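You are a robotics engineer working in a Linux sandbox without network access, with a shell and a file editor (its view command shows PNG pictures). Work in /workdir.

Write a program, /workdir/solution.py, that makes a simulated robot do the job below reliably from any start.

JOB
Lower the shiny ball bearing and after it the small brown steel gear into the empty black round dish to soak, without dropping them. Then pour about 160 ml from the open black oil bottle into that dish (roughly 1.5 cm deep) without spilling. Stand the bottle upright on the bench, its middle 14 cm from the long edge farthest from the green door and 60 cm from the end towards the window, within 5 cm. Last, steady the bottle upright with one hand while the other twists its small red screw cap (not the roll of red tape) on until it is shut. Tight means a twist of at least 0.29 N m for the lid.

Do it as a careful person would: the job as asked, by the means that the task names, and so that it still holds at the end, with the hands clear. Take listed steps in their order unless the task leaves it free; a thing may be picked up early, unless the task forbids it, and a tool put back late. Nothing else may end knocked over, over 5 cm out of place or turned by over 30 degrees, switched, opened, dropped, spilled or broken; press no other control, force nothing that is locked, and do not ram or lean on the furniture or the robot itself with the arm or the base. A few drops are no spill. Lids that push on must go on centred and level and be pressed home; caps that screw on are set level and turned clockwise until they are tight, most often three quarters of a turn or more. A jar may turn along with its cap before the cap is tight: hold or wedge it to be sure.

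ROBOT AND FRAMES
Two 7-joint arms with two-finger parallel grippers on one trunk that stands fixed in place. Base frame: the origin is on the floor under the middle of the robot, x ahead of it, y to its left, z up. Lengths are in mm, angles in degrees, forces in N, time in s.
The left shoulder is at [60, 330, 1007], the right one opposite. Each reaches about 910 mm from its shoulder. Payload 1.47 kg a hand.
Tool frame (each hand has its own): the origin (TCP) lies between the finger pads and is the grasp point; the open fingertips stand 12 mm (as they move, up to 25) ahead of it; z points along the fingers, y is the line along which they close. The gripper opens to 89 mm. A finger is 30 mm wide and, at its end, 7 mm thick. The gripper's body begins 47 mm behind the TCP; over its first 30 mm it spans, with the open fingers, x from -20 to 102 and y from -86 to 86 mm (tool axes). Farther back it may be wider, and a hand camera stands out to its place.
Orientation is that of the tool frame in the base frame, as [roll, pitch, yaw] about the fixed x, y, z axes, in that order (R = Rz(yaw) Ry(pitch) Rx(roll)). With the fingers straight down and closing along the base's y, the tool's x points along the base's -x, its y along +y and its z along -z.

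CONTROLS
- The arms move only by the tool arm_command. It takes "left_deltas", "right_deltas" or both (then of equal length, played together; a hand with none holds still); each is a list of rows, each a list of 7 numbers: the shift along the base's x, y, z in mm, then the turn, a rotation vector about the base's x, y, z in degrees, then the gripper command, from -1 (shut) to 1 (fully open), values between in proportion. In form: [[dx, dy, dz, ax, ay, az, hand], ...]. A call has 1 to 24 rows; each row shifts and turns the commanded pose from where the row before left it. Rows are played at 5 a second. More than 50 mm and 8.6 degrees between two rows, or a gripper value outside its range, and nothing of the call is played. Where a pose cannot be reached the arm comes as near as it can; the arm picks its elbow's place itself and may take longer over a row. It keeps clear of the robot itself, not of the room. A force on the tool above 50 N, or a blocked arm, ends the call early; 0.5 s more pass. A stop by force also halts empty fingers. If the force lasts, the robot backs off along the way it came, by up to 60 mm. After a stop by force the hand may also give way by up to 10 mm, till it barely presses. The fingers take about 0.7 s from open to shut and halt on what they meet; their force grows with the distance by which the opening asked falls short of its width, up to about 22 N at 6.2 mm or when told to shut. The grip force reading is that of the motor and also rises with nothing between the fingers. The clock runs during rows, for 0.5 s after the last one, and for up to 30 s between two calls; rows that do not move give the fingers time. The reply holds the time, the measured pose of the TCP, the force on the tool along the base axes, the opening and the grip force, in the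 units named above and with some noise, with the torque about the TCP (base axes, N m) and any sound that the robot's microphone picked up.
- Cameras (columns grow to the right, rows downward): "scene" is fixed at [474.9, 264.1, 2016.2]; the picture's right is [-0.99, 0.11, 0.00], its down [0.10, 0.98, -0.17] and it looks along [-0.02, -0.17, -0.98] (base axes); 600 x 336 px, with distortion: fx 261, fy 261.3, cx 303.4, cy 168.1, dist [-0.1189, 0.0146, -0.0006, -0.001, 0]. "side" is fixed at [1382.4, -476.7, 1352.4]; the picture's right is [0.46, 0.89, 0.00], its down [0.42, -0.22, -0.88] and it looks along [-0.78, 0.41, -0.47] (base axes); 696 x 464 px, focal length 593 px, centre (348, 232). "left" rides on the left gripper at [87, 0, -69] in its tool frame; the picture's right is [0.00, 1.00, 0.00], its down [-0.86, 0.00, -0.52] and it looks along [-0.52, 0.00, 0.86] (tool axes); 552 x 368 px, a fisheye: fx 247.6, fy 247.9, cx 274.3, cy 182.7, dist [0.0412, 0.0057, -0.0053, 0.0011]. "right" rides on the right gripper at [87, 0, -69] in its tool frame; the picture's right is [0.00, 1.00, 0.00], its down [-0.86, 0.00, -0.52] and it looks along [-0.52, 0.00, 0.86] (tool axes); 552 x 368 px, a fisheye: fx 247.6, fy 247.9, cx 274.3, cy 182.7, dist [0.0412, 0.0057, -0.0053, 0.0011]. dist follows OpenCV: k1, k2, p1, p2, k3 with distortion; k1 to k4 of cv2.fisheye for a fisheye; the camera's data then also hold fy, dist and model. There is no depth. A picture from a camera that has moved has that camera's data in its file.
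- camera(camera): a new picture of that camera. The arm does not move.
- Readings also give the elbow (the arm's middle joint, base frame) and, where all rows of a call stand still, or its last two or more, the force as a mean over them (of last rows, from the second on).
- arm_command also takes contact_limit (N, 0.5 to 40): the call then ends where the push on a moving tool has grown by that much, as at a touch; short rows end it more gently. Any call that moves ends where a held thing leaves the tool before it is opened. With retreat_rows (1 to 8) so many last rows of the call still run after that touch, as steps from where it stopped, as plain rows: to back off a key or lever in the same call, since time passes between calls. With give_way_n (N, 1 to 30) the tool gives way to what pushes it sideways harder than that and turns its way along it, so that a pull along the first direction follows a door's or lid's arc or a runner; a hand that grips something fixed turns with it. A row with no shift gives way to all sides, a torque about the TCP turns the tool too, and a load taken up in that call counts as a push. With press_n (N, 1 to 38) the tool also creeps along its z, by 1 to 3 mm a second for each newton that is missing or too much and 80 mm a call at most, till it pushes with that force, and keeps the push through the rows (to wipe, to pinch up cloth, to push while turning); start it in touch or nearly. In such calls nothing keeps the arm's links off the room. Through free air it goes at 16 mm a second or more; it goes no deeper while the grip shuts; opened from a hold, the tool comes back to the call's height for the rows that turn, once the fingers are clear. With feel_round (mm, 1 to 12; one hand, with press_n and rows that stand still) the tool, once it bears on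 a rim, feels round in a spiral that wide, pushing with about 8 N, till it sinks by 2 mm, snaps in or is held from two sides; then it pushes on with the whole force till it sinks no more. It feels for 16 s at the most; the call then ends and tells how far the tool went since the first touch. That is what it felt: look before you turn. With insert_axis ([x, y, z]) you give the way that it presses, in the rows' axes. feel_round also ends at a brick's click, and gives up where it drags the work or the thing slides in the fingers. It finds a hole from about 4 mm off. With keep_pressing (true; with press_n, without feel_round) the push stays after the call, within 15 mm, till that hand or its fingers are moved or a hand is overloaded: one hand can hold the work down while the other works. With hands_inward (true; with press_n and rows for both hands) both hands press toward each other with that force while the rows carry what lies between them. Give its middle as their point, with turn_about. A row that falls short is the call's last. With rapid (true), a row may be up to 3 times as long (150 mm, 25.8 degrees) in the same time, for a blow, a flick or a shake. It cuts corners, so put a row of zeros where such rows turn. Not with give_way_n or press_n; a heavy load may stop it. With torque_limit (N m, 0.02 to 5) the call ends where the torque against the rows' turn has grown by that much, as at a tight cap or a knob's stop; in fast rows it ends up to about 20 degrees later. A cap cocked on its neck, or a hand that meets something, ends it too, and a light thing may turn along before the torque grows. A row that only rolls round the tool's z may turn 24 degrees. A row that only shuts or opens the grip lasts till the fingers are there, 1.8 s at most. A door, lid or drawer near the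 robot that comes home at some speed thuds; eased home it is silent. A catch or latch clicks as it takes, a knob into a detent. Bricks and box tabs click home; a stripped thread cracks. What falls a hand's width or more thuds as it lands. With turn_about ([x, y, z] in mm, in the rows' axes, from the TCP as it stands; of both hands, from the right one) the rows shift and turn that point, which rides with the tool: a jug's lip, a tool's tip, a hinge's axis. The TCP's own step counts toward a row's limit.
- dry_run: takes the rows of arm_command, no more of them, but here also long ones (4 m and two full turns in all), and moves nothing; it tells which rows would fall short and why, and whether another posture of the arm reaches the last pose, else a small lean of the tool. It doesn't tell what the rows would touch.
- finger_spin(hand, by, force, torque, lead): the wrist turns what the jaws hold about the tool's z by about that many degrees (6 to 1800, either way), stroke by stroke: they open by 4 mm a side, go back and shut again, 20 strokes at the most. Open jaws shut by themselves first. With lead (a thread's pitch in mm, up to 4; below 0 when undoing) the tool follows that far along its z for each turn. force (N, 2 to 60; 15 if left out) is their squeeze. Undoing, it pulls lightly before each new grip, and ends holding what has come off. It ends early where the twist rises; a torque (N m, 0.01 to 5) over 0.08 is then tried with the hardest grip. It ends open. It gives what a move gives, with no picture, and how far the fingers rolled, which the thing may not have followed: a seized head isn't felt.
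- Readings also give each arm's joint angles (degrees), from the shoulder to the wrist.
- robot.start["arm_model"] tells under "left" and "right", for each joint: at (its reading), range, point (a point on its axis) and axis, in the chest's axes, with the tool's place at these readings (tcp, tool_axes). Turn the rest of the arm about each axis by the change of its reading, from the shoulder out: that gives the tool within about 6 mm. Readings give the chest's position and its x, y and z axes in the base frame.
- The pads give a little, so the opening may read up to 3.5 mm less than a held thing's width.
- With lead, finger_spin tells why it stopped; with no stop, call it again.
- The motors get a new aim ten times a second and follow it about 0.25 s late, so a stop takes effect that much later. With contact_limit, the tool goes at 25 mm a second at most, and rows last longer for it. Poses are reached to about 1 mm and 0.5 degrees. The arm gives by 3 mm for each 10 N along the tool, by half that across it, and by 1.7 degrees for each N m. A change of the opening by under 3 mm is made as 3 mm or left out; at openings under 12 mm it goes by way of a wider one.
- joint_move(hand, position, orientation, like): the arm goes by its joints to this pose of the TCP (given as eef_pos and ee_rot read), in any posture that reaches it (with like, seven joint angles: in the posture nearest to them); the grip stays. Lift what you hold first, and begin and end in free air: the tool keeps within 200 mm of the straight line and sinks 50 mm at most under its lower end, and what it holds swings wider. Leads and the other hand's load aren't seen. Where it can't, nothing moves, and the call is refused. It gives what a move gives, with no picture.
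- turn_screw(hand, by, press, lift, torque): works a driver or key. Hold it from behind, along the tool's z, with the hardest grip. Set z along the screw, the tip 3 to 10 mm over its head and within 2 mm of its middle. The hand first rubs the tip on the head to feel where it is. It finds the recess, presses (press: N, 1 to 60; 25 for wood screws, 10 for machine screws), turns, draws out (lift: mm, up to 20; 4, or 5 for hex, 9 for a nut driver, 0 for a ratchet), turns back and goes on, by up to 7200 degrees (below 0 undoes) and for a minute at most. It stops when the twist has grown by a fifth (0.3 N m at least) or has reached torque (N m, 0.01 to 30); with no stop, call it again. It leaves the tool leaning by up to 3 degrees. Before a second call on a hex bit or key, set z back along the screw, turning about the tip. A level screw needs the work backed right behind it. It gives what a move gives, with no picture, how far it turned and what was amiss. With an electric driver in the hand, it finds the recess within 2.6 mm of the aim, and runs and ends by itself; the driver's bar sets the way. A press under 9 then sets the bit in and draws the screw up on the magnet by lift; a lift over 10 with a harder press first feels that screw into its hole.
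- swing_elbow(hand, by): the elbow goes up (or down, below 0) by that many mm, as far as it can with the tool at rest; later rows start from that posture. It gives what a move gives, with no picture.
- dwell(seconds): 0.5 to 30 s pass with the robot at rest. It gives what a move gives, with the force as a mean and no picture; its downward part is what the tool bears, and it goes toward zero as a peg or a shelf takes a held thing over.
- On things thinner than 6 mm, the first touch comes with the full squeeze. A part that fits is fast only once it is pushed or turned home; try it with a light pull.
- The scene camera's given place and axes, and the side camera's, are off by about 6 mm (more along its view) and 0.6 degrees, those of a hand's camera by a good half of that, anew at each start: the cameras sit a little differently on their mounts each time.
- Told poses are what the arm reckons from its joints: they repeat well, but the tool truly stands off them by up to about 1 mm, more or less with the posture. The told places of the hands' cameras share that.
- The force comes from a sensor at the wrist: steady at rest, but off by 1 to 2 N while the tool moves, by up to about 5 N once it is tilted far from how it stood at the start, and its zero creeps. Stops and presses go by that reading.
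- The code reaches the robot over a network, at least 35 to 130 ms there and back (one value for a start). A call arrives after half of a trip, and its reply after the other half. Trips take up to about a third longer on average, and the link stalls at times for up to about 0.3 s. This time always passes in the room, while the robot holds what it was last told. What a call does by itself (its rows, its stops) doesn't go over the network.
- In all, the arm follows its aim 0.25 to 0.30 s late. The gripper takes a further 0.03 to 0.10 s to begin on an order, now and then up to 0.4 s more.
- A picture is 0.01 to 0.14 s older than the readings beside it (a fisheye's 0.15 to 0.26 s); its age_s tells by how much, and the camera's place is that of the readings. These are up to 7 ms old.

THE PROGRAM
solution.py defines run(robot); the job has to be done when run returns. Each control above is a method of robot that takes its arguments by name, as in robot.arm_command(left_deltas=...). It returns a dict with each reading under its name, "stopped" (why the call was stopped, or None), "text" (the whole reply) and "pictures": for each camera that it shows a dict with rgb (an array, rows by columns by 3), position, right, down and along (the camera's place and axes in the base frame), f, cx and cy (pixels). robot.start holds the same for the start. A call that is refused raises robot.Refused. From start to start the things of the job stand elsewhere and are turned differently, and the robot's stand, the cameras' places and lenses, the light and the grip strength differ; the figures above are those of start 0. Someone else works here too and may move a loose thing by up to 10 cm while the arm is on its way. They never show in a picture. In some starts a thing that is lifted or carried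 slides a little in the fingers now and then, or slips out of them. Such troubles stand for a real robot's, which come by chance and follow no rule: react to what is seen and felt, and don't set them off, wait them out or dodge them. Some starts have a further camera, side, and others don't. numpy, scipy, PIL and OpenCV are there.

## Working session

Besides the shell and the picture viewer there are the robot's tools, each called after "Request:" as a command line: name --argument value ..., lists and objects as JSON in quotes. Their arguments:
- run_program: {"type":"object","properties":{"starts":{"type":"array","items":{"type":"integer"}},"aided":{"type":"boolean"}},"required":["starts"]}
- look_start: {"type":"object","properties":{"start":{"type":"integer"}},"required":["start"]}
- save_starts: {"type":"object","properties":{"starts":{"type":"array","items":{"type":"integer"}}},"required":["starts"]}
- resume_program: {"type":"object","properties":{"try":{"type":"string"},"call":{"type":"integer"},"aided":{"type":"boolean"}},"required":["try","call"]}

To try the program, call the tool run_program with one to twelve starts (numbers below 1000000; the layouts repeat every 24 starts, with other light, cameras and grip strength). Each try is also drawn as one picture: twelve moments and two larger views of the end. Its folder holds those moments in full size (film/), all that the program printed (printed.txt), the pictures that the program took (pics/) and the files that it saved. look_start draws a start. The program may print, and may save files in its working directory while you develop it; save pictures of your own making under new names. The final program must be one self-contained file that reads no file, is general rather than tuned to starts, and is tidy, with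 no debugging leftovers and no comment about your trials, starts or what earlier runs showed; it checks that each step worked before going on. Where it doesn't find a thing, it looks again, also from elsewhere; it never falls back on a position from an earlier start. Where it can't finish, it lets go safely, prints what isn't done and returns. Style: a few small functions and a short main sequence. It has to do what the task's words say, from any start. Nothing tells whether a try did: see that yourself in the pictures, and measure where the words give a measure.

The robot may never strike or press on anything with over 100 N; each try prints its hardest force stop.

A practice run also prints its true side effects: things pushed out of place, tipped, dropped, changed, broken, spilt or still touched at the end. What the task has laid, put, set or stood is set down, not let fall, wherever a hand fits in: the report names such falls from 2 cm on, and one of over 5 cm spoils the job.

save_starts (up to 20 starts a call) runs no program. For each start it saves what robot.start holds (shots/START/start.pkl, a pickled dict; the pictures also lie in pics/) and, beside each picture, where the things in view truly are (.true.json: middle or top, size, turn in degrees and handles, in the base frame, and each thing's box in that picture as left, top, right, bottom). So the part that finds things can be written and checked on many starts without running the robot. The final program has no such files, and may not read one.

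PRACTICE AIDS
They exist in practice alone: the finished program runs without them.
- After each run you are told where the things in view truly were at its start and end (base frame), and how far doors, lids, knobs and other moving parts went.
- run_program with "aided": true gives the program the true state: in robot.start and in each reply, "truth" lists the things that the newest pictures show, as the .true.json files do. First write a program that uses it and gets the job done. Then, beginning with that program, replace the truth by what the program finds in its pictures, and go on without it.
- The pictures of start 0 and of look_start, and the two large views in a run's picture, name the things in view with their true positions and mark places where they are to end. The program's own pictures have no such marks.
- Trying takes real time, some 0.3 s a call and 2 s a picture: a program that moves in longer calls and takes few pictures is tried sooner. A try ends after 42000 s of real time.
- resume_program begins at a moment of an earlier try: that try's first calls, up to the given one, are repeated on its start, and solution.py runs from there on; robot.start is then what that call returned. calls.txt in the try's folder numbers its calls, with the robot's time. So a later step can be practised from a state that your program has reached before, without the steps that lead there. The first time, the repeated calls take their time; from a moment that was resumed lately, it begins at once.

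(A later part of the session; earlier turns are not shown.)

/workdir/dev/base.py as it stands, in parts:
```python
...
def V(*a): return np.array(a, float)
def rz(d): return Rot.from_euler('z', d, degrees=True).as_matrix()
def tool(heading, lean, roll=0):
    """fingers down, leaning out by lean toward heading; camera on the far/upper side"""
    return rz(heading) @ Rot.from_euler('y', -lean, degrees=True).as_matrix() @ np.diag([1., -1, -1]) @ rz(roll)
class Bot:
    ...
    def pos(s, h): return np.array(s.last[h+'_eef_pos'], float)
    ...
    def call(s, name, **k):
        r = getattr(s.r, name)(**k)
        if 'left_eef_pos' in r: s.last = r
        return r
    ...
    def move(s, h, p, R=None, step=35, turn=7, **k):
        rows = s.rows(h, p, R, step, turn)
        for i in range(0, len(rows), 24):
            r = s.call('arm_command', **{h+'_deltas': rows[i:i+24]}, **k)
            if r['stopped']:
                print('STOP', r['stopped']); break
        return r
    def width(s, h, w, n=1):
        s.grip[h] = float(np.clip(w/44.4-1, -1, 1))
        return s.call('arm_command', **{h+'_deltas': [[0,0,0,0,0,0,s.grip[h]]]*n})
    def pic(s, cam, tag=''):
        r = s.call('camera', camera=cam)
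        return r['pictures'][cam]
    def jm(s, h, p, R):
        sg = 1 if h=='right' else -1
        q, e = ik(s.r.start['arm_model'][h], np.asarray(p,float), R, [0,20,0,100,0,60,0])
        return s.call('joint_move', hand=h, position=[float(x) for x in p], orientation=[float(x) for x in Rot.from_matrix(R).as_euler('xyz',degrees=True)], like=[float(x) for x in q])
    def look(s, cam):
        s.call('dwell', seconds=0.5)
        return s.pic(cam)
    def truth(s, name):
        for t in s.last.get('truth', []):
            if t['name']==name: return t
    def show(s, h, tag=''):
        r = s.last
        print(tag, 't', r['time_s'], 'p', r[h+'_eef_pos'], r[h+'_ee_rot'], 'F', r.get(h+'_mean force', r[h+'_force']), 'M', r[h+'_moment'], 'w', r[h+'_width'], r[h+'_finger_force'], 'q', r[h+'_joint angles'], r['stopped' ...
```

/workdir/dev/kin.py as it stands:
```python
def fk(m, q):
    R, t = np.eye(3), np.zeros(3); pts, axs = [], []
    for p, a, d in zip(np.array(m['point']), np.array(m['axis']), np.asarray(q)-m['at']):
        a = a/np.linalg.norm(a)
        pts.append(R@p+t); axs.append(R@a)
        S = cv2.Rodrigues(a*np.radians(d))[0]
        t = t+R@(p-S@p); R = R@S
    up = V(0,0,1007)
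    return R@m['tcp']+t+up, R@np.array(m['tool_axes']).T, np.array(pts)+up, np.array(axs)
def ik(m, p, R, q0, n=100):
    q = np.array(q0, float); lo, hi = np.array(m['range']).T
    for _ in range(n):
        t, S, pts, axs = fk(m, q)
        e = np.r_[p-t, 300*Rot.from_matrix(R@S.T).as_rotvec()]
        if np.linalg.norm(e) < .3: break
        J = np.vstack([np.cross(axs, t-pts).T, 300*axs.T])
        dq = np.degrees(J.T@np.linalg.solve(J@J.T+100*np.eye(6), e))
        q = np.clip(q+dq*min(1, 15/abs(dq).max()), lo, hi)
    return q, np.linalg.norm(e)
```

View /workdir/pics/a.png

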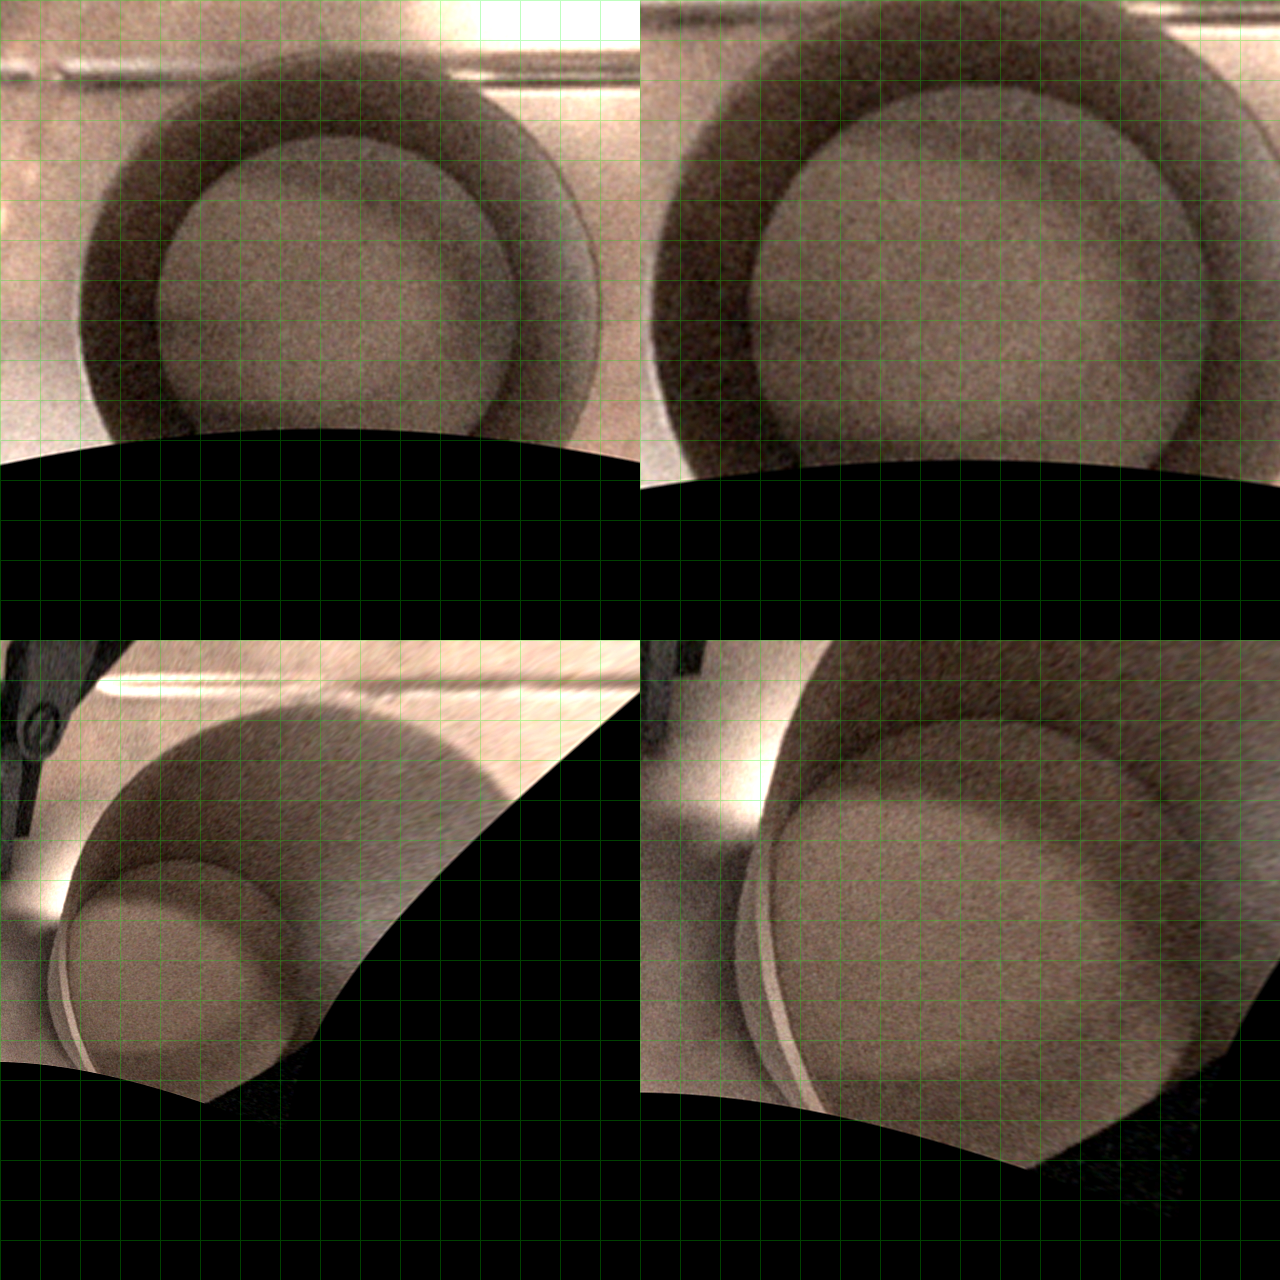

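Request:
run_program --starts '[6]' --aided true

```text
start 6: the program ran to its end; ended at 217 s after 142 calls; force stops 0; side effects: spilled 6 ml or g; dark bowl was pushed out of place; something was spilt; picture: runs/005_start6/film.png
truly, at the start (base frame, mm): new ball bearing middle [547.0, 3.0, 755.0], turned -23.0 degrees; black parts dish middle [744.0, -140.0, 773.0], turned -165.0 degrees; steel gear middle [580.0, -260.0, 756.0], turned -67.0 degrees; oil bottle middle [606.0, 239.0, 861.0], turned -94.0 degrees; bare back strip top [580.0, 100.0, 750.0], turned 90.0 degrees
truly, at the end (base frame, mm): new ball bearing middle [547.0, 3.0, 755.0], turned -23.0 degrees; black parts dish middle [845.0, -448.0, 773.0], turned 172.0 degrees; steel gear middle [580.0, -260.0, 756.0], turned -67.0 degrees; oil bottle middle [655.0, 79.0, 861.0], turned -148.0 degrees; bare back strip top [580.0, 100.0, 750.0], turned 90.0 degrees; lid middle [550.0, -150.0, 761.0], turned 90.0 degrees; teal wire middle [864.0, 218.0, 813.0]; wooden packing stick middle [912.0, 103.0, 756.0], turned -157.0 degrees; green screwdriver middle [870.0, 155.0, 760.0], turned -180.0 degrees; grey cable middle [930.0, 67.0, 754.0]; grey cooler motor middle [898.0, 256.0, 809.0], turned 93.0 degrees; 10 mm black nut middle [992.0, -25.0, 752.0], turned -178.0 degrees; stubby screwdriver middle [964.0, 190.0, 757.0], turned -148.0 degrees; small blue screwdriver middle [1007.0, -54.0, 754.0], turned -101.0 degrees; claw hammer middle [1038.0, 205.0, 788.0], turned 90.0 degrees; cooler motor shaft middle [893.0, 358.0, 810.0], turned to -0.0 degrees (shut 0.0, open 360.0)
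truly, parts that move: cooler motor shaft turns from 0 (shut) to 360 (open) degrees: -0 at the start, -0 to -0 on the way, -0 at the end; tester dial turns from 0 (shut) to 110 (open) degrees: 0 at the start, 0 to 0 on the way, 0 at the end
'black parts dish', 'centre': [845.0, -448.0, 773.0], 'size': [136.0, 133.0, 46.0], 'yaw': 172.0, 'tilt': 0, 'foot_top_z': [750.0, 796.0]}
104 165.5 [0.49, 0.11, -2.72] [0.06, 0.35, 0.06] 62.9 
104 167.6 [0.47, 0.09, -2.74] [0.06, 0.35, 0.09] 62.9 
106 170.8 [0.13, 0.19, -2.8] [0.06, 0.35, 0.08] 62.9 
106 172.8 [0.14, 0.18, -2.78] [0.06, 0.34, 0.08] 62.9 
{'name': 'oil bottle', 'centre': [769.0, -285.0, 874.0], 'size': [117.0, 58.0, 223.0], 'yaw': -163.0, 'tilt': 89, 'foot_top_z': [819.0, 928.0]} {'name': 'black parts dish', 'centre': [845.0, -448.0, 773.0], 'size': [136.0, 133.0, 46.0], 'yaw': 172.0, 'tilt': 0, 'foot_top_z': [750.0, 796.0]}
108 176.2 [0.39, 0.27, -2.76] [0.06, 0.34, 0.05] 62.9 
108 178.2 [0.42, 0.27, -2.75] [0.06, 0.35, 0.06] 62.9 
110 181.5 [0.29, 0.01, -2.61] [0.04, 0.36, 0.11] 62.9 
110 183.5 [0.26, 0.0, -2.57] [0.05, 0.37, 0.08] 62.9 
{'name': 'oil bottle', 'centre': [769.0, -283.0, 882.0], 'size': [117.0, 58.0, 223.0], 'yaw': -166.0, 'tilt': 93, 'foot_top_z': [823.0, 942.0]} {'name': 'black parts dish', 'centre': [845.0, -448.0, 773.0], 'size': [136.0, 133.0, 46.0], 'yaw': 172.0, 'tilt': 0, 'foot_top_z': [750.0, 796.0]}
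tilt 90 t 189.2 p [722.1, -272.9, 857.0] [90.1, 0.0, 74.9] F [0.46, 0.28, -2.5] M [0.11, 0.38, 0.04] w 62.9 27.7 q [-110.4, -97.2, 114.1, 115.2, 41.5, -38.8, -29.8] 
tilt 72 t 192.3 p [723.5, -272.9, 864.1] [94.7, -17.2, 74.3] F [0.41, 0.0, -2.77] M [0.09, 0.32, 0.09] w 62.9 27.9 q [-114.5, -84.9, 118.5, 117.0, 34.5, -43.0, -19.5] 
tilt 55 t 195.7 p [721.4, -261.7, 885.8] [100.3, -33.9, 71.9] F [0.44, 0.13, -2.73] M [0.06, 0.34, 0.06] w 62.9 28.0 q [-117.6, -70.9, 123.2, 119.7, 27.9, -45.4, -11.8] 
tilt 20 t 199.6 p [722.6, -212.0, 924.6] [125.5, -64.9, 52.3] F [0.28, 0.28, -2.59] M [-0.01, 0.21, 0.04] w 56.4 26.5 q [-123.5, -50.1, 133.9, 121.0, 19.9, -44.5, 5.1] 
tilt 0 t 203.0 p [722.7, -170.8, 931.6] [179.8, -74.7, 0.1] F [0.19, 0.22, -2.71] M [-0.09, 0.19, 0.05] w 55.7 24.3 q [-126.7, -45.4, 141.2, 119.1, 19.4, -44.1, 18.5] 
held t 211.3 p [599.4, 53.8, 879.7] [-178.8, -75.8, 19.1] F [-0.07, -0.59, 3.98] M [0.05, 0.01, 0.03] w 50.9 25.8 q [-109.8, -50.5, 150.2, 119.4, 26.1, -52.9, 15.0] 
STOP stopped in row 3 (right hand): the force on the tool changed by as much as was asked; the commanded pose now lies on the row's line, as far along as the tool got
tare t 216.4 p [598.5, 54.1, 879.6] [-178.9, -75.0, 19.1] F [0.29, 0.17, -0.08] M [-0.06, 0.13, 0.07] w 88.3 0.0 q [-109.3, -50.0, 149.8, 119.8, 26.1, -51.8, 15.0]
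```

```bash
cd /workdir; cut -c1-260 runs/005_start6/printed.txt | head -64
```

```text
tare t 16.4 p [605.4, 239.5, 977.7] [179.5, 0.1, 85.9] F [0.15, -0.07, 0.05] M [0.0, 0.03, 0.0] w 70.1 0.1 q [7.9, 15.2, 1.6, 96.1, -0.4, 68.2, 95.6] 
lifted t 21.1 p [605.8, 239.4, 989.3] [-179.8, 0.3, 85.9] F [0.17, 0.14, -2.87] M [-0.03, 0.0, 0.0] w 33.1 27.1 q [7.9, 15.5, 1.6, 93.6, -0.1, 71.0, 95.5] 
STOP stopped in row 10 (left hand): the force on the tool changed by as much as was asked; the commanded pose now lies on the row's line, as far along as the tool got
{'name': 'oil bottle', 'centre': [619.0, 62.0, 861.0], 'size': [117.0, 58.0, 223.0], 'yaw': -160.0, 'tilt': 0, 'foot_top_z': [750.0, 973.0]}
 t 40.2 p [516.7, 25.4, 878.6] [179.6, -75.0, 20.5] F [0.08, 0.27, 0.22] M [-0.09, 0.17, 0.04] w 88.8 0.0 q [-75.2, -63.3, 119.6, 140.2, 18.3, -49.5, 51.2] 
{'name': 'oil bottle', 'centre': [619.0, 62.0, 861.0], 'size': [117.0, 58.0, 223.0], 'yaw': -160.0, 'tilt': 0, 'foot_top_z': [750.0, 973.0]}
tare t 48.1 p [597.9, 53.8, 855.1] [179.7, -75.0, 20.5] F [0.24, 0.32, 0.21] M [-0.09, 0.18, 0.06] w 88.8 0.0 q [-89.1, -70.9, 121.6, 121.6, 14.8, -45.2, 53.1] 
grip t 49.9 p [597.7, 54.0, 855.2] [179.4, -75.0, 20.7] F [0.1, 0.49, 0.2] M [-0.13, 0.2, 0.06] w 55.9 27.6 q [-89.0, -70.9, 121.6, 121.6, 14.9, -45.2, 53.0] 
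lifted t 54.1 p [598.9, 54.2, 874.6] [-179.4, -74.9, 19.3] F [0.28, 0.4, -2.56] M [-0.12, 0.21, 0.04] w 55.9 27.5 q [-88.4, -67.9, 120.2, 122.7, 12.9, -44.0, 52.6] 
{'name': 'oil bottle', 'centre': [621.0, 62.0, 881.0], 'size': [117.0, 58.0, 223.0], 'yaw': -160.0, 'tilt': 0, 'foot_top_z': [769.0, 993.0]}
dish [ 744. -140.  750.]
 t 59.2 p [684.7, 54.0, 984.4] [179.9, -24.9, -50.2] F [-4.4, 7.5, 6.5] M [0.0, 0.23, -0.27] w 85.9 0.0 q [5.5, 27.2, 19.3, 87.4, 4.6, 44.9, -31.8] 
STOP stopped in row 15 (right hand): the held thing left the tool; the commanded pose is now the measured one
tilt 20 t 68.5 p [724.6, -204.9, 948.0] [126.0, -69.7, 52.3] F [0.03, 6.86, 27.45] M [1.71, -0.26, 0.21] w 49.9 27.9 q [-109.8, -67.3, 108.2, 122.4, 1.2, -42.4, 46.3] 
STOP stopped in row 6 (right hand): the held thing left the tool; the commanded pose is now the measured one
tilt 40 t 72.9 p [719.5, -250.4, 879.4] [107.2, -43.4, 65.5] F [-0.68, 0.37, 1.11] M [-0.08, 0.14, 0.02] w 61.9 27.2 q [-107.5, -85.7, 104.9, 123.0, 3.5, -37.1, 36.5] 
tilt 55 t 75.6 p [723.3, -260.9, 884.9] [100.8, -33.8, 71.9] F [-0.48, 1.23, -2.03] M [0.09, 0.31, 0.1] w 63.1 27.7 q [-107.9, -93.0, 101.7, 122.7, 4.7, -39.0, 32.3] 
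tilt 65 t 78.4 p [722.6, -269.9, 875.3] [96.7, -24.2, 73.5] F [0.07, 0.24, -2.77] M [0.08, 0.33, 0.07] w 63.1 28.4 q [-106.5, -101.3, 100.0, 122.4, 7.6, -36.5, 28.9] 
tilt 72 t 81.1 p [721.9, -271.9, 864.3] [94.8, -17.3, 74.2] F [-0.59, 1.69, -1.96] M [0.15, 0.37, 0.13] w 63.1 27.6 q [-105.3, -107.1, 99.2, 121.9, 9.1, -34.6, 26.7] 
74 86.3 [0.12, 0.36, -2.79] [0.1, 0.32, 0.08] 63.1 
74 88.4 [0.11, 0.32, -2.85] [0.1, 0.33, 0.06] 63.1 
{'name': 'oil bottle', 'centre': [769.0, -287.0, 842.0], 'size': [117.0, 58.0, 223.0], 'yaw': -152.0, 'tilt': 59, 'foot_top_z': [746.0, 938.0]} {'name': 'black parts dish', 'centre': [848.0, -438.0, 773.0], 'size': [136.0, 133.0, 46.0], 'yaw': 174.0, 'tilt': 0
76 91.7 [0.31, 0.14, -2.63] [0.11, 0.35, 0.09] 63.1 
76 93.8 [0.3, 0.13, -2.64] [0.11, 0.33, 0.08] 63.1 
78 96.8 [-1.28, 2.43, -1.26] [0.1, 0.26, 0.18] 63.1 
78 98.9 [-1.25, 2.44, -1.26] [0.1, 0.26, 0.18] 63.1 
{'name': 'oil bottle', 'centre': [769.0, -287.0, 841.0], 'size': [117.0, 58.0, 223.0], 'yaw': -153.0, 'tilt': 62, 'foot_top_z': [748.0, 933.0]} {'name': 'black parts dish', 'centre': [848.0, -439.0, 773.0], 'size': [136.0, 133.0, 46.0], 'yaw': 173.0, 'tilt': 0
80 102.2 [0.18, 0.28, -2.67] [0.1, 0.36, 0.07] 62.9 
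80 104.2 [0.23, 0.17, -2.69] [0.1, 0.35, 0.06] 62.9 
82 107.3 [0.3, 0.42, -2.67] [0.11, 0.36, 0.04] 62.9 
82 109.3 [0.31, 0.41, -2.68] [0.11, 0.35, 0.04] 62.9 
{'name': 'oil bottle', 'centre': [769.0, -289.0, 837.0], 'size': [117.0, 58.0, 223.0], 'yaw': -154.0, 'tilt': 66, 'foot_top_z': [748.0, 926.0]} {'name': 'black parts dish', 'centre': [846.0, -445.0, 773.0], 'size': [136.0, 133.0, 46.0], 'yaw': 173.0, 'tilt': 0
84 112.6 [0.06, 0.5, -2.77] [0.1, 0.32, 0.07] 62.9 
84 114.7 [0.04, 0.59, -2.71] [0.11, 0.33, 0.08] 62.9 
86 117.8 [0.03, 0.71, -2.37] [0.1, 0.33, 0.1] 62.9 
86 119.8 [0.05, 0.63, -2.4] [0.1, 0.35, 0.1] 62.9 
{'name': 'oil bottle', 'centre': [769.0, -291.0, 834.0], 'size': [117.0, 58.0, 223.0], 'yaw': -155.0, 'tilt': 70, 'foot_top_z': [750.0, 919.0]} {'name': 'black parts dish', 'centre': [846.0, -446.0, 773.0], 'size': [136.0, 133.0, 46.0], 'yaw': 172.0, 'tilt': 0
88 123.3 [0.24, 0.2, -2.66] [0.11, 0.37, 0.09] 62.9 
88 125.3 [0.25, 0.22, -2.66] [0.11, 0.37, 0.07] 62.9 
90 128.4 [0.26, 0.19, -2.71] [0.11, 0.37, 0.08] 62.9 
90 130.4 [0.26, 0.21, -2.71] [0.11, 0.36, 0.07] 62.9 
{'name': 'oil bottle', 'centre': [770.0, -291.0, 836.0], 'size': [117.0, 58.0, 223.0], 'yaw': -157.0, 'tilt': 74, 'foot_top_z': [757.0, 915.0]} {'name': 'black parts dish', 'centre': [845.0, -448.0, 773.0], 'size': [136.0, 133.0, 46.0], 'yaw': 172.0, 'tilt': 0
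92 133.7 [0.27, 0.21, -2.67] [0.11, 0.35, 0.07] 62.9 
92 135.8 [0.29, 0.22, -2.68] [0.11, 0.36, 0.06] 62.9 
94 139.1 [0.24, 0.19, -2.68] [0.11, 0.37, 0.08] 62.9 
94 141.2 [0.23, 0.17, -2.69] [0.11, 0.37, 0.08] 62.9 
{'name': 'oil bottle', 'centre': [769.0, -291.0, 845.0], 'size': [117.0, 58.0, 223.0], 'yaw': -158.0, 'tilt': 78, 'foot_top_z': [772.0, 918.0]} {'name': 'black parts dish', 'centre': [845.0, -448.0, 773.0], 'size': [136.0, 133.0, 46.0], 'yaw': 172.0, 'tilt': 0
96 144.3 [0.22, 0.27, -2.8] [0.09, 0.36, 0.06] 62.9 
96 146.3 [0.21, 0.31, -2.8] [0.09, 0.35, 0.06] 62.9 
98 149.6 [0.18, 0.2, -2.77] [0.09, 0.34, 0.07] 62.9 
98 151.6 [0.2, 0.22, -2.76] [0.09, 0.35, 0.06] 62.9 
{'name': 'oil bottle', 'centre': [769.0, -290.0, 855.0], 'size': [117.0, 58.0, 223.0], 'yaw': -160.0, 'tilt': 81, 'foot_top_z': [788.0, 922.0]} {'name': 'black parts dish', 'centre': [845.0, -448.0, 773.0], 'size': [136.0, 133.0, 46.0], 'yaw': 172.0, 'tilt': 0
100 155.0 [0.35, 0.23, -2.83] [0.09, 0.36, 0.07] 62.9 
100 157.1 [0.35, 0.18, -2.82] [0.08, 0.35, 0.08] 62.9 
102 160.1 [0.35, 0.27, -2.67] [0.08, 0.38, 0.07] 62.9 
102 162.2 [0.36, 0.27, -2.65] [0.07, 0.37, 0.06] 62.9 
{'name': 'oil bottle', 'centre': [769.0, -288.0, 864.0], 'size': [117.0, 58.0, 223.0], 'yaw': -162.0, 'tilt': 85, 'foot_top_z': [803.0, 925.0]} {'name': 'black parts dish', 'centre': [845.0, -448.0, 773.0], 'size': [136.0, 133.0, 46.0], 'yaw': 172.0, 'tilt': 0
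104 165.5 [0.49, 0.11, -2.72] [0.06, 0.35, 0.06] 62.9 
104 167.6 [0.47, 0.09, -2.74] [0.06, 0.35, 0.09] 62.9 
106 170.8 [0.13, 0.19, -2.8] [0.06, 0.35, 0.08] 62.9 
106 172.8 [0.14, 0.18, -2.78] [0.06, 0.34, 0.08] 62.9 
{'name': 'oil bottle', 'centre': [769.0, -285.0, 874.0], 'size': [117.0, 58.0, 223.0], 'yaw': -163.0, 'tilt': 89, 'foot_top_z': [819.0, 928.0]} {'name': 'black parts dish', 'centre': [845.0, -448.0, 773.0], 'size': [136.0, 133.0, 46.0], 'yaw': 172.0, 'tilt': 0
108 176.2 [0.39, 0.27, -2.76] [0.06, 0.34, 0.05] 62.9 
108 178.2 [0.42, 0.27, -2.75] [0.06, 0.35, 0.06] 62.9 
```

View /workdir/runs/005_start6/film.png

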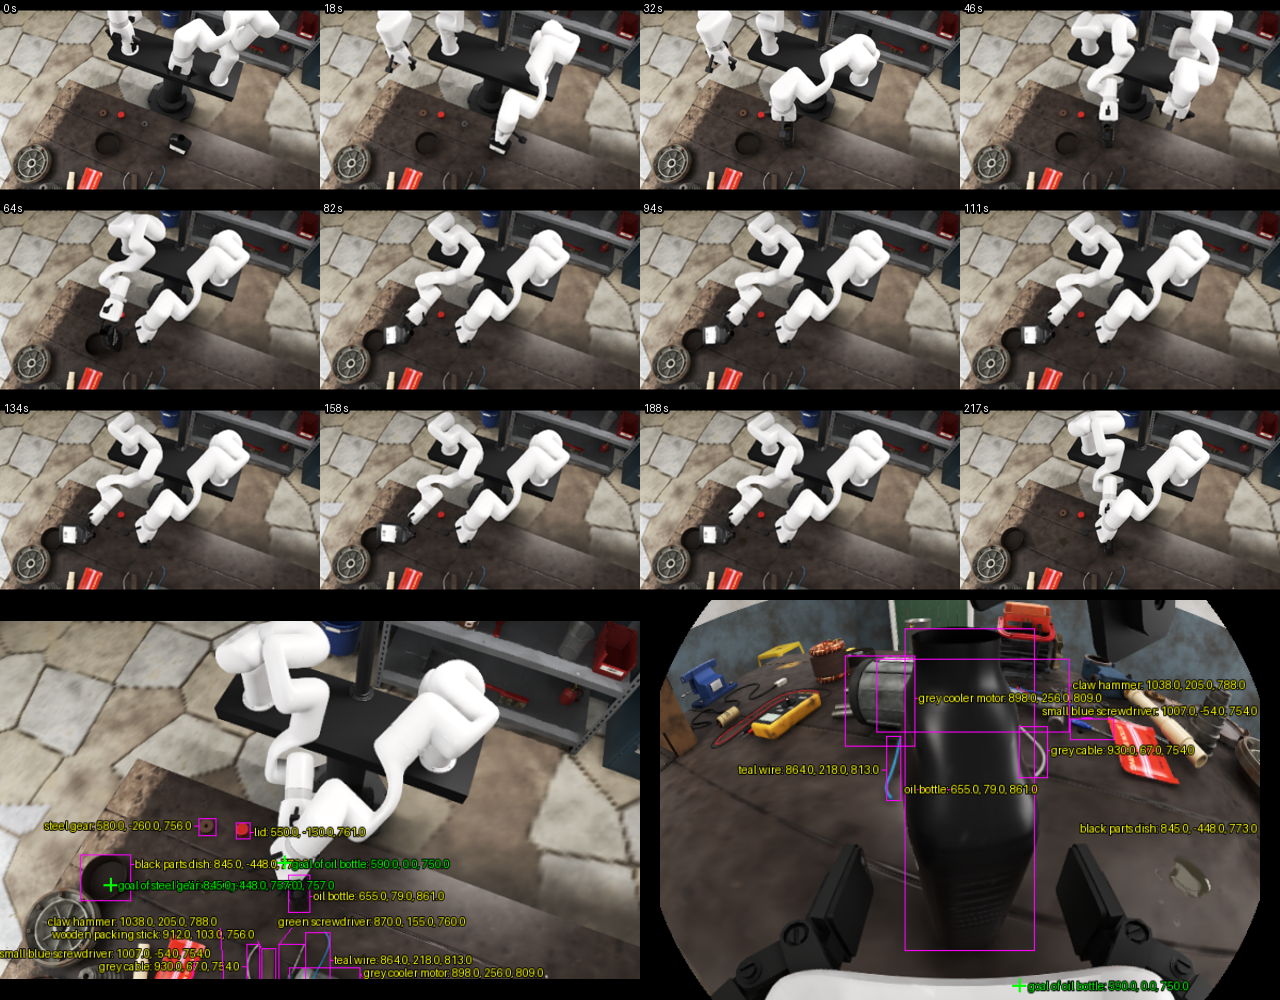

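```bash
cd /workdir; python3 - <<'E'
s=open('dev/base.py').read()
s=s.replace("R, [0,20,0,100,0,60,0])","R, [sg*np.degrees(np.arctan2(p[1]+330*sg-0.0, p[0]-60)),30,0,100,0,30,0])")
open('dev/base.py','w').write(s)
E
cat > dev/e3.py <<'E'
def run(robot):
    b = Bot(robot)
    T = {t['name']: t for t in robot.start['truth']}
    b.jm('right', V(580,-330,1050), tool(0,0))
    b.jm('left', V(580,330,1080), tool(0,0))
    B = T['oil bottle']; c = V(*B['centre']); c[2]=750; yaw=(B['yaw']+90)%180-90
    b.move('left', c+V(0,0,280), tool(yaw,0)); b.look('left')
    B = b.truth('oil bottle'); c = V(*B['centre']); c[2]=750; yaw=(B['yaw']+90)%180-90
    b.width('left', 70, 2)
    b.move('left', c+V(0,0,280), tool(yaw,0))
    b.move('left', c+V(0,0,228), tool(yaw,0))
    b.call('dwell', seconds=1.5); b.show('left','tare')
    b.width('left', 0, 1)
    b.move('left', c+V(0,0,240), tool(yaw,0), step=4)
    b.call('dwell', seconds=1.5); b.show('left','lifted')
    s = V(620,90,750)
    b.move('left', s+V(0,0,240), tool(30,0), step=15, turn=4)
    b.move('left', s+V(0,0,220), tool(30,0), step=2, contact_limit=5)
    b.width('left', 88, 2)
    b.move('left', s+V(0,0,320), tool(30,0))
    b.move('left', V(580,400,1100), tool(0,0))
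    b.look('scene'); B = b.truth('oil bottle'); c = V(*B['centre']); c[2]=750; yaw=(B['yaw']+90)%180-90
    R = tool(yaw,75); u = rz(yaw)[:,0]
    g = c+V(0,0,105)-22*u
    b.jm('right', g-110*R[:,2]+V(0,0,150), tool(yaw,60)); b.show('right')
    b.move('right', g-90*R[:,2], R); b.look('right'); b.show('right'); print(b.truth('oil bottle'))
    b.move('right', g, R, step=15, contact_limit=4); b.look('right')
    b.call('dwell', seconds=2); b.show('right','tare')
    b.width('right', 0); b.show('right','grip')
    b.move('right', g+V(0,0,20), R, step=5)
    b.call('dwell', seconds=2); b.show('right','lifted'); b.look('right'); print(b.truth('oil bottle'))
    lip_t = R.T@(c+V(0,0,223+20)+16*rz(yaw)[:,1]-b.pos('right'))
    b.look('scene'); D = V(*b.truth('black parts dish')['centre']); D[2]=750
    print('dish', D)
    def pose(t, lipz):
        Rt = Rot.from_euler('x', -t, degrees=True).as_matrix()@tool(0,75)
        return D+V(0,-15,lipz)-Rt@lip_t, Rt
    b.move('right', b.pos('right')+V(0,0,60), R)
    p,Rt = pose(0,300)
    b.move('right', p, Rt, step=15, turn=4)
    for t,z in ((20,280),(40,230),(55,190),(65,160),(72,135),(80,110)):
        b.move('right', *pose(t,z), step=15, turn=4); b.call('dwell', seconds=1); b.show('right', f'tilt {t}')
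    b.jm('left', D+V(-20,200,250), tool(-60,35)); b.show('left')
    b.move('left', D+V(-20,140,120), tool(-60,45)); b.show('left')
    b.look('left'); b.look('right')
    for t in range(84,100,1):
        b.move('right', *pose(t,90), step=15, turn=1)
        out=[]
        for i in range(5):
            r = b.call('dwell', seconds=1.0); out.append(r['right_mean force'][2])
        print(t, r['time_s'], out, r['right_moment'], r['right_ee_rot'], r['text'].split('\n')[-1] if 'sound' in r['text'] else '')
        if t%2==0: b.pic('left'); print(b.truth('oil bottle'), b.truth('black parts dish'))
    b.look('right'); b.look('side')
    b.move('left', D+V(-20,200,250), tool(-60,35))
    b.jm('left', V(580,400,1100), tool(0,0))
    for t,z in ((80,110),(72,135),(55,190),(20,280),(0,300)):
        b.move('right', *pose(t,z), step=15, turn=4); b.call('dwell', seconds=1); b.show('right', f'tilt {t}')
    b.move('right', g+V(0,0,80), R, step=15, turn=4)
    b.move('right', g+V(0,0,20), R)
    b.call('dwell', seconds=2); b.show('right','held')
    b.move('right', g+V(0,0,-5), R, step=2, contact_limit=3); b.width('right', 88, 2)
    b.call('dwell', seconds=2); b.show('right','tare')
    b.look('right')
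E
cat dev/base.py dev/kin.py dev/e3.py > solution.py
```

```text
(no output)
```

Request:
run_program --starts '[6]' --aided true

```text
start 6: the program ran to its end; ended at 264 s after 182 calls; force stops 0; side effects: none; picture: runs/006_start6/film.png
truly, at the start (base frame, mm): new ball bearing middle [547.0, 3.0, 755.0], turned -23.0 degrees; black parts dish middle [744.0, -140.0, 773.0], turned -165.0 degrees; steel gear middle [580.0, -260.0, 756.0], turned -67.0 degrees; oil bottle middle [606.0, 239.0, 861.0], turned -94.0 degrees; bare back strip top [580.0, 100.0, 750.0], turned 90.0 degrees
truly, at the end (base frame, mm): new ball bearing middle [547.0, 3.0, 755.0], turned -23.0 degrees; black parts dish middle [744.0, -140.0, 773.0], turned -165.0 degrees; steel gear middle [580.0, -260.0, 756.0], turned -67.0 degrees; oil bottle middle [620.0, 90.0, 861.0], turned -150.0 degrees; bare back strip top [580.0, 100.0, 750.0], turned 90.0 degrees; lid middle [550.0, -150.0, 761.0], turned 90.0 degrees; teal wire middle [864.0, 218.0, 813.0]; wooden packing stick middle [912.0, 103.0, 756.0], turned -157.0 degrees; green screwdriver middle [870.0, 155.0, 760.0], turned -180.0 degrees; grey cable middle [930.0, 67.0, 754.0]; grey cooler motor middle [898.0, 256.0, 809.0], turned 93.0 degrees; stubby screwdriver middle [964.0, 190.0, 757.0], turned -148.0 degrees; cooler motor shaft middle [893.0, 358.0, 810.0], turned to -0.0 degrees (shut 0.0, open 360.0); 10 mm black nut middle [992.0, -25.0, 752.0], turned -178.0 degrees; small blue screwdriver middle [1007.0, -54.0, 754.0], turned -101.0 degrees; claw hammer middle [1038.0, 205.0, 788.0], turned 90.0 degrees
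truly, parts that move: cooler motor shaft turns from 0 (shut) to 360 (open) degrees: -0 at the start, -0 to -0 on the way, -0 at the end; tester dial turns from 0 (shut) to 110 (open) degrees: 0 at the start, 0 to 0 on the way, 0 at the end
{'name': 'black parts dish', 'centre': [744.0, -140.0, 773.0], 'size': [136.0, 133.0, 46.0], 'yaw': -165.0, 'tilt': 0, 'foot_top_z': [750.0, 796.0]}
95 190.3 [-2.01, -1.9, -1.83, -1.78, -1.75] [-0.05, 0.22, 0.06] [88.7, 5.0, 74.9] 
96 198.9 [-1.84, -1.78, -1.73, -1.66, -1.62] [-0.06, 0.18, 0.06] [88.4, 5.4, 74.9] 
{'name': 'oil bottle', 'centre': [745.0, -264.0, 868.0], 'size': [117.0, 58.0, 223.0], 'yaw': 180.0, 'tilt': 96, 'foot_top_z': [827.0, 908.0]} {'name': 'black parts dish', 'centre': [744.0, -140.0, 773.0], 'size': [136.0, 133.0, 46.0], 'yaw': -165.0, 'tilt': 0, 'foot_top_z': [750.0, 796.0]}
97 207.7 [-1.51, -1.48, -1.45, -1.39, -1.35] [-0.06, 0.18, 0.06] [88.2, 7.1, 74.8] 
98 216.3 [-1.34, -1.32, -1.28, -1.27, -1.25] [-0.06, 0.19, 0.06] [88.0, 7.5, 74.8] 
{'name': 'oil bottle', 'centre': [745.0, -263.0, 872.0], 'size': [117.0, 58.0, 223.0], 'yaw': 180.0, 'tilt': 98, 'foot_top_z': [828.0, 916.0]} {'name': 'black parts dish', 'centre': [744.0, -140.0, 773.0], 'size': [136.0, 133.0, 46.0], 'yaw': -165.0, 'tilt': 0, 'foot_top_z': [750.0, 796.0]}
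99 225.1 [-0.95, -0.89, -0.85, -0.84, -0.82] [-0.05, 0.21, 0.07] [87.6, 9.0, 74.9] 
tilt 80 t 234.5 p [722.6, -273.9, 855.4] [92.7, -9.8, 74.7] F [0.5, 0.03, -0.93] M [-0.03, 0.2, 0.07] w 55.9 26.7 q [154.0, -45.3, -139.3, 120.2, -160.4, 75.6, 66.5] 
tilt 72 t 237.1 p [722.4, -272.0, 864.3] [94.8, -17.4, 74.6] F [0.4, -0.06, -0.91] M [-0.03, 0.2, 0.1] w 55.9 27.2 q [150.5, -44.3, -135.8, 120.7, -160.0, 72.2, 71.8] 
tilt 55 t 240.2 p [722.3, -260.9, 885.3] [100.1, -33.3, 71.8] F [0.43, -0.09, -0.93] M [-0.03, 0.2, 0.09] w 55.9 27.4 q [145.0, -42.7, -129.0, 120.7, -156.6, 66.0, 82.7] 
tilt 20 t 244.2 p [722.3, -210.7, 925.4] [126.1, -65.3, 51.3] F [0.44, -0.1, -0.93] M [-0.03, 0.18, 0.1] w 55.9 27.0 q [136.0, -45.3, -114.8, 118.8, -152.0, 55.3, 104.9] 
tilt 0 t 247.3 p [722.8, -171.0, 931.8] [179.8, -75.3, 0.0] F [0.42, -0.1, -0.99] M [-0.05, 0.17, 0.08] w 55.9 26.8 q [135.4, -52.3, -109.6, 117.2, -153.9, 54.8, 117.8] 
held t 255.4 p [600.5, 79.1, 874.8] [179.6, -75.1, 31.2] F [0.17, -0.04, -0.87] M [-0.08, 0.16, 0.09] w 55.9 27.4 q [156.7, -62.3, -112.3, 116.6, -168.1, 50.0, 117.4] 
STOP stopped in row 13 (right hand): the force on the tool changed by as much as was asked; the commanded pose now lies on the row's line, as far along as the tool got
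tare t 262.6 p [600.8, 79.2, 854.4] [179.6, -75.3, 31.2] F [0.23, 0.04, 0.18] M [-0.08, 0.15, 0.08] w 88.3 0.0 q [157.6, -65.0, -113.9, 116.0, -171.1, 51.2, 118.0]
```

```bash
cd /workdir; d=$(ls -d runs/*/ | tail -1); cut -c1-220 $d/printed.txt | head -64; cd $d/pics; ls *.png | tr '\n' ' '
```

```text
tare t 16.6 p [606.0, 238.9, 978.3] [179.9, -0.2, 86.0] F [0.04, 0.06, 0.04] M [-0.03, 0.0, 0.0] w 70.1 0.2 q [12.4, 15.7, -3.2, 95.2, 0.7, 69.0, 95.0] 
lifted t 21.0 p [605.9, 238.3, 990.0] [179.9, -0.2, 85.9] F [0.16, 0.09, -2.84] M [-0.02, 0.01, 0.0] w 33.1 27.8 q [12.4, 15.4, -3.2, 93.8, 0.6, 70.8, 95.0] 
STOP stopped in row 10 (left hand): the force on the tool changed by as much as was asked; the commanded pose now lies on the row's line, as far along as the tool got
 t 37.8 p [508.8, 24.9, 1033.2] [-179.7, -60.1, 30.5] F [-0.1, 0.3, -0.3] M [-0.06, 0.07, 0.03] w 88.8 0.1 q [143.2, 4.7, -111.2, 120.4, -132.7, -1.7, 137.3] 
 t 40.5 p [526.0, 35.3, 878.7] [178.8, -74.9, 32.4] F [0.07, 0.26, 0.06] M [-0.08, 0.15, 0.06] w 88.8 0.0 q [156.2, -36.1, -116.7, 134.8, -166.7, 52.3, 141.2] 
{'name': 'oil bottle', 'centre': [619.0, 91.0, 861.0], 'size': [117.0, 58.0, 223.0], 'yaw': -149.0, 'tilt': 0, 'foot_top_z': [750.0, 973.0]}
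tare t 48.5 p [600.2, 79.0, 854.1] [-179.5, -75.0, 30.6] F [-0.02, 0.41, 0.08] M [-0.08, 0.13, 0.01] w 88.8 0.0 q [165.6, -52.4, -123.3, 115.3, -169.3, 48.3, 132.0] 
grip t 50.2 p [600.0, 79.2, 854.2] [-179.8, -75.0, 30.9] F [-0.14, 0.53, 0.11] M [-0.1, 0.11, 0.02] w 55.9 27.7 q [165.6, -52.4, -123.3, 115.4, -169.3, 48.4, 132.0] 
lifted t 54.4 p [600.7, 79.8, 875.2] [-179.7, -74.9, 30.8] F [0.3, 0.42, -2.65] M [-0.12, 0.17, 0.04] w 55.9 27.0 q [164.1, -50.3, -121.2, 115.5, -166.8, 46.5, 130.7] 
{'name': 'oil bottle', 'centre': [620.0, 91.0, 882.0], 'size': [117.0, 58.0, 223.0], 'yaw': -150.0, 'tilt': 0, 'foot_top_z': [770.0, 994.0]}
dish [ 744. -140.  750.]
tilt 20 t 65.1 p [723.0, -210.7, 925.5] [125.6, -65.3, 51.8] F [0.43, 0.33, -2.63] M [-0.01, 0.24, 0.05] w 55.9 26.7 q [148.5, -33.5, -129.8, 117.1, -149.4, 48.9, 116.5] 
tilt 40 t 68.5 p [722.3, -242.4, 900.4] [107.3, -47.6, 67.4] F [0.15, 0.19, -2.56] M [0.04, 0.24, 0.07] w 55.9 27.5 q [152.6, -34.3, -136.4, 118.9, -151.5, 55.5, 101.7] 
tilt 55 t 71.6 p [722.7, -261.4, 885.4] [100.1, -33.7, 71.9] F [0.3, 0.12, -2.53] M [0.07, 0.24, 0.08] w 55.9 27.4 q [153.8, -36.9, -138.6, 120.0, -153.9, 62.5, 89.5] 
tilt 65 t 74.4 p [722.7, -268.6, 875.0] [97.0, -23.9, 73.5] F [0.2, 0.2, -2.65] M [0.07, 0.23, 0.07] w 55.9 27.3 q [156.0, -38.4, -141.2, 120.2, -155.3, 66.6, 81.5] 
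tilt 72 t 76.9 p [722.3, -271.8, 864.0] [94.8, -17.5, 74.2] F [0.18, 0.32, -2.69] M [0.06, 0.22, 0.08] w 55.9 28.2 q [156.1, -41.3, -141.3, 120.3, -157.3, 71.0, 75.4] 
tilt 80 t 79.7 p [722.5, -273.5, 855.6] [92.5, -9.6, 74.8] F [0.21, 0.25, -2.6] M [0.05, 0.23, 0.07] w 55.9 27.6 q [158.3, -43.0, -143.7, 120.0, -158.8, 74.6, 69.2] 
 t 81.4 p [724.3, 59.8, 999.8] [179.8, -34.7, -60.1] F [0.0, -0.6, 0.1] M [0.08, 0.0, 0.03] w 88.3 0.0 q [-1.0, 32.9, 24.0, 80.7, 15.2, 43.8, -52.2] 
 t 83.0 p [724.3, -0.1, 870.5] [-179.6, -45.2, -60.3] F [-0.1, -0.6, 0.4] M [0.09, 0.02, 0.05] w 88.3 0.0 q [-3.1, 46.8, 34.2, 90.0, 23.5, 15.6, -66.6] 
84 94.4 [-2.67, -2.66, -2.66, -2.63, -2.64] [0.04, 0.23, 0.06] [91.6, -5.8, 74.9] 
{'name': 'oil bottle', 'centre': [745.0, -267.0, 844.0], 'size': [117.0, 58.0, 223.0], 'yaw': 180.0, 'tilt': 84, 'foot_top_z': [803.0, 886.0]} {'name': 'black parts dish', 'centre': [744.0, -140.0, 773.0], 'size': [136.0
85 103.2 [-2.93, -2.95, -2.93, -2.94, -2.92] [0.01, 0.2, 0.09] [91.3, -4.8, 74.9] 
86 111.8 [-2.83, -2.81, -2.82, -2.84, -2.86] [0.01, 0.22, 0.07] [91.3, -3.8, 74.9] 
{'name': 'oil bottle', 'centre': [745.0, -267.0, 848.0], 'size': [117.0, 58.0, 223.0], 'yaw': 180.0, 'tilt': 86, 'foot_top_z': [811.0, 885.0]} {'name': 'black parts dish', 'centre': [744.0, -140.0, 773.0], 'size': [136.0
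87 120.6 [-2.7, -2.69, -2.67, -2.65, -2.63] [0.02, 0.24, 0.08] [90.8, -3.1, 74.9] 
88 129.3 [-2.63, -2.63, -2.64, -2.64, -2.63] [0.01, 0.24, 0.09] [90.2, -1.8, 75.0] 
{'name': 'oil bottle', 'centre': [745.0, -266.0, 853.0], 'size': [117.0, 58.0, 223.0], 'yaw': 180.0, 'tilt': 88, 'foot_top_z': [819.0, 886.0]} {'name': 'black parts dish', 'centre': [744.0, -140.0, 773.0], 'size': [136.0
89 138.0 [-2.62, -2.64, -2.66, -2.68, -2.69] [0.0, 0.23, 0.06] [90.4, -1.2, 75.0] 
90 146.7 [-2.66, -2.67, -2.67, -2.67, -2.68] [-0.01, 0.25, 0.05] [90.0, 0.5, 75.2] 
{'name': 'oil bottle', 'centre': [744.0, -267.0, 857.0], 'size': [117.0, 58.0, 223.0], 'yaw': -180.0, 'tilt': 90, 'foot_top_z': [826.0, 887.0]} {'name': 'black parts dish', 'centre': [744.0, -140.0, 773.0], 'size': [136.
91 155.4 [-2.8, -2.8, -2.8, -2.82, -2.81] [-0.02, 0.21, 0.07] [89.8, 0.9, 75.2] 
92 164.1 [-2.92, -2.85, -2.82, -2.83, -2.83] [-0.03, 0.2, 0.06] [89.4, 1.7, 74.7] 
{'name': 'oil bottle', 'centre': [745.0, -266.0, 860.0], 'size': [117.0, 58.0, 223.0], 'yaw': 180.0, 'tilt': 92, 'foot_top_z': [827.0, 893.0]} {'name': 'black parts dish', 'centre': [744.0, -140.0, 773.0], 'size': [136.0
93 172.9 [-2.8, -2.74, -2.69, -2.63, -2.57] [-0.05, 0.2, 0.09] [89.2, 3.0, 75.2] 
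94 181.5 [-2.44, -2.37, -2.31, -2.26, -2.2] [-0.04, 0.2, 0.07] [88.9, 3.7, 74.9] 
{'name': 'oil bottle', 'centre': [745.0, -265.0, 864.0], 'size': [117.0, 58.0, 223.0], 'yaw': 180.0, 'tilt': 94, 'foot_top_z': [828.0, 901.0]} {'name': 'black parts dish', 'centre': [744.0, -140.0, 773.0], 'size': [136.0
95 190.3 [-2.01, -1.9, -1.83, -1.78, -1.75] [-0.05, 0.22, 0.06] [88.7, 5.0, 74.9] 
96 198.9 [-1.84, -1.78, -1.73, -1.66, -1.62] [-0.06, 0.18, 0.06] [88.4, 5.4, 74.9] 
{'name': 'oil bottle', 'centre': [745.0, -264.0, 868.0], 'size': [117.0, 58.0, 223.0], 'yaw': 180.0, 'tilt': 96, 'foot_top_z': [827.0, 908.0]} {'name': 'black parts dish', 'centre': [744.0, -140.0, 773.0], 'size': [136.0
97 207.7 [-1.51, -1.48, -1.45, -1.39, -1.35] [-0.06, 0.18, 0.06] [88.2, 7.1, 74.8] 
98 216.3 [-1.34, -1.32, -1.28, -1.27, -1.25] [-0.06, 0.19, 0.06] [88.0, 7.5, 74.8] 
{'name': 'oil bottle', 'centre': [745.0, -263.0, 872.0], 'size': [117.0, 58.0, 223.0], 'yaw': 180.0, 'tilt': 98, 'foot_top_z': [828.0, 916.0]} {'name': 'black parts dish', 'centre': [744.0, -140.0, 773.0], 'size': [136.0
99 225.1 [-0.95, -0.89, -0.85, -0.84, -0.82] [-0.05, 0.21, 0.07] [87.6, 9.0, 74.9] 
tilt 80 t 234.5 p [722.6, -273.9, 855.4] [92.7, -9.8, 74.7] F [0.5, 0.03, -0.93] M [-0.03, 0.2, 0.07] w 55.9 26.7 q [154.0, -45.3, -139.3, 120.2, -160.4, 75.6, 66.5] 
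tilt 72 t 237.1 p [722.4, -272.0, 864.3] [94.8, -17.4, 74.6] F [0.4, -0.06, -0.91] M [-0.03, 0.2, 0.1] w 55.9 27.2 q [150.5, -44.3, -135.8, 120.7, -160.0, 72.2, 71.8] 
tilt 55 t 240.2 p [722.3, -260.9, 885.3] [100.1, -33.3, 71.8] F [0.43, -0.09, -0.93] M [-0.03, 0.2, 0.09] w 55.9 27.4 q [145.0, -42.7, -129.0, 120.7, -156.6, 66.0, 82.7] 
tilt 20 t 244.2 p [722.3, -210.7, 925.4] [126.1, -65.3, 51.3] F [0.44, -0.1, -0.93] M [-0.03, 0.18, 0.1] w 55.9 27.0 q [136.0, -45.3, -114.8, 118.8, -152.0, 55.3, 104.9] 
tilt 0 t 247.3 p [722.8, -171.0, 931.8] [179.8, -75.3, 0.0] F [0.42, -0.1, -0.99] M [-0.05, 0.17, 0.08] w 55.9 26.8 q [135.4, -52.3, -109.6, 117.2, -153.9, 54.8, 117.8] 
held t 255.4 p [600.5, 79.1, 874.8] [179.6, -75.1, 31.2] F [0.17, -0.04, -0.87] M [-0.08, 0.16, 0.09] w 55.9 27.4 q [156.7, -62.3, -112.3, 116.6, -168.1, 50.0, 117.4] 
STOP stopped in row 13 (right hand): the force on the tool changed by as much as was asked; the commanded pose now lies on the row's line, as far along as the tool got
tare t 262.6 p [600.8, 79.2, 854.4] [179.6, -75.3, 31.2] F [0.23, 0.04, 0.18] M [-0.08, 0.15, 0.08] w 88.3 0.0 q [157.6, -65.0, -113.9, 116.0, -171.1, 51.2, 118.0] 
000_left.png 000_right.png 000_scene.png 000_side.png 006_left.png 024_scene.png 029_right.png 033_right.png 041_right.png 043_scene.png 065_left.png 068_right.png 076_left.png 092_left.png 108_left.png 123_left.png 138_left.png 153_left.png 168_left.png 182_left.png 191_right.png 193_side.png 216_right.png 
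```

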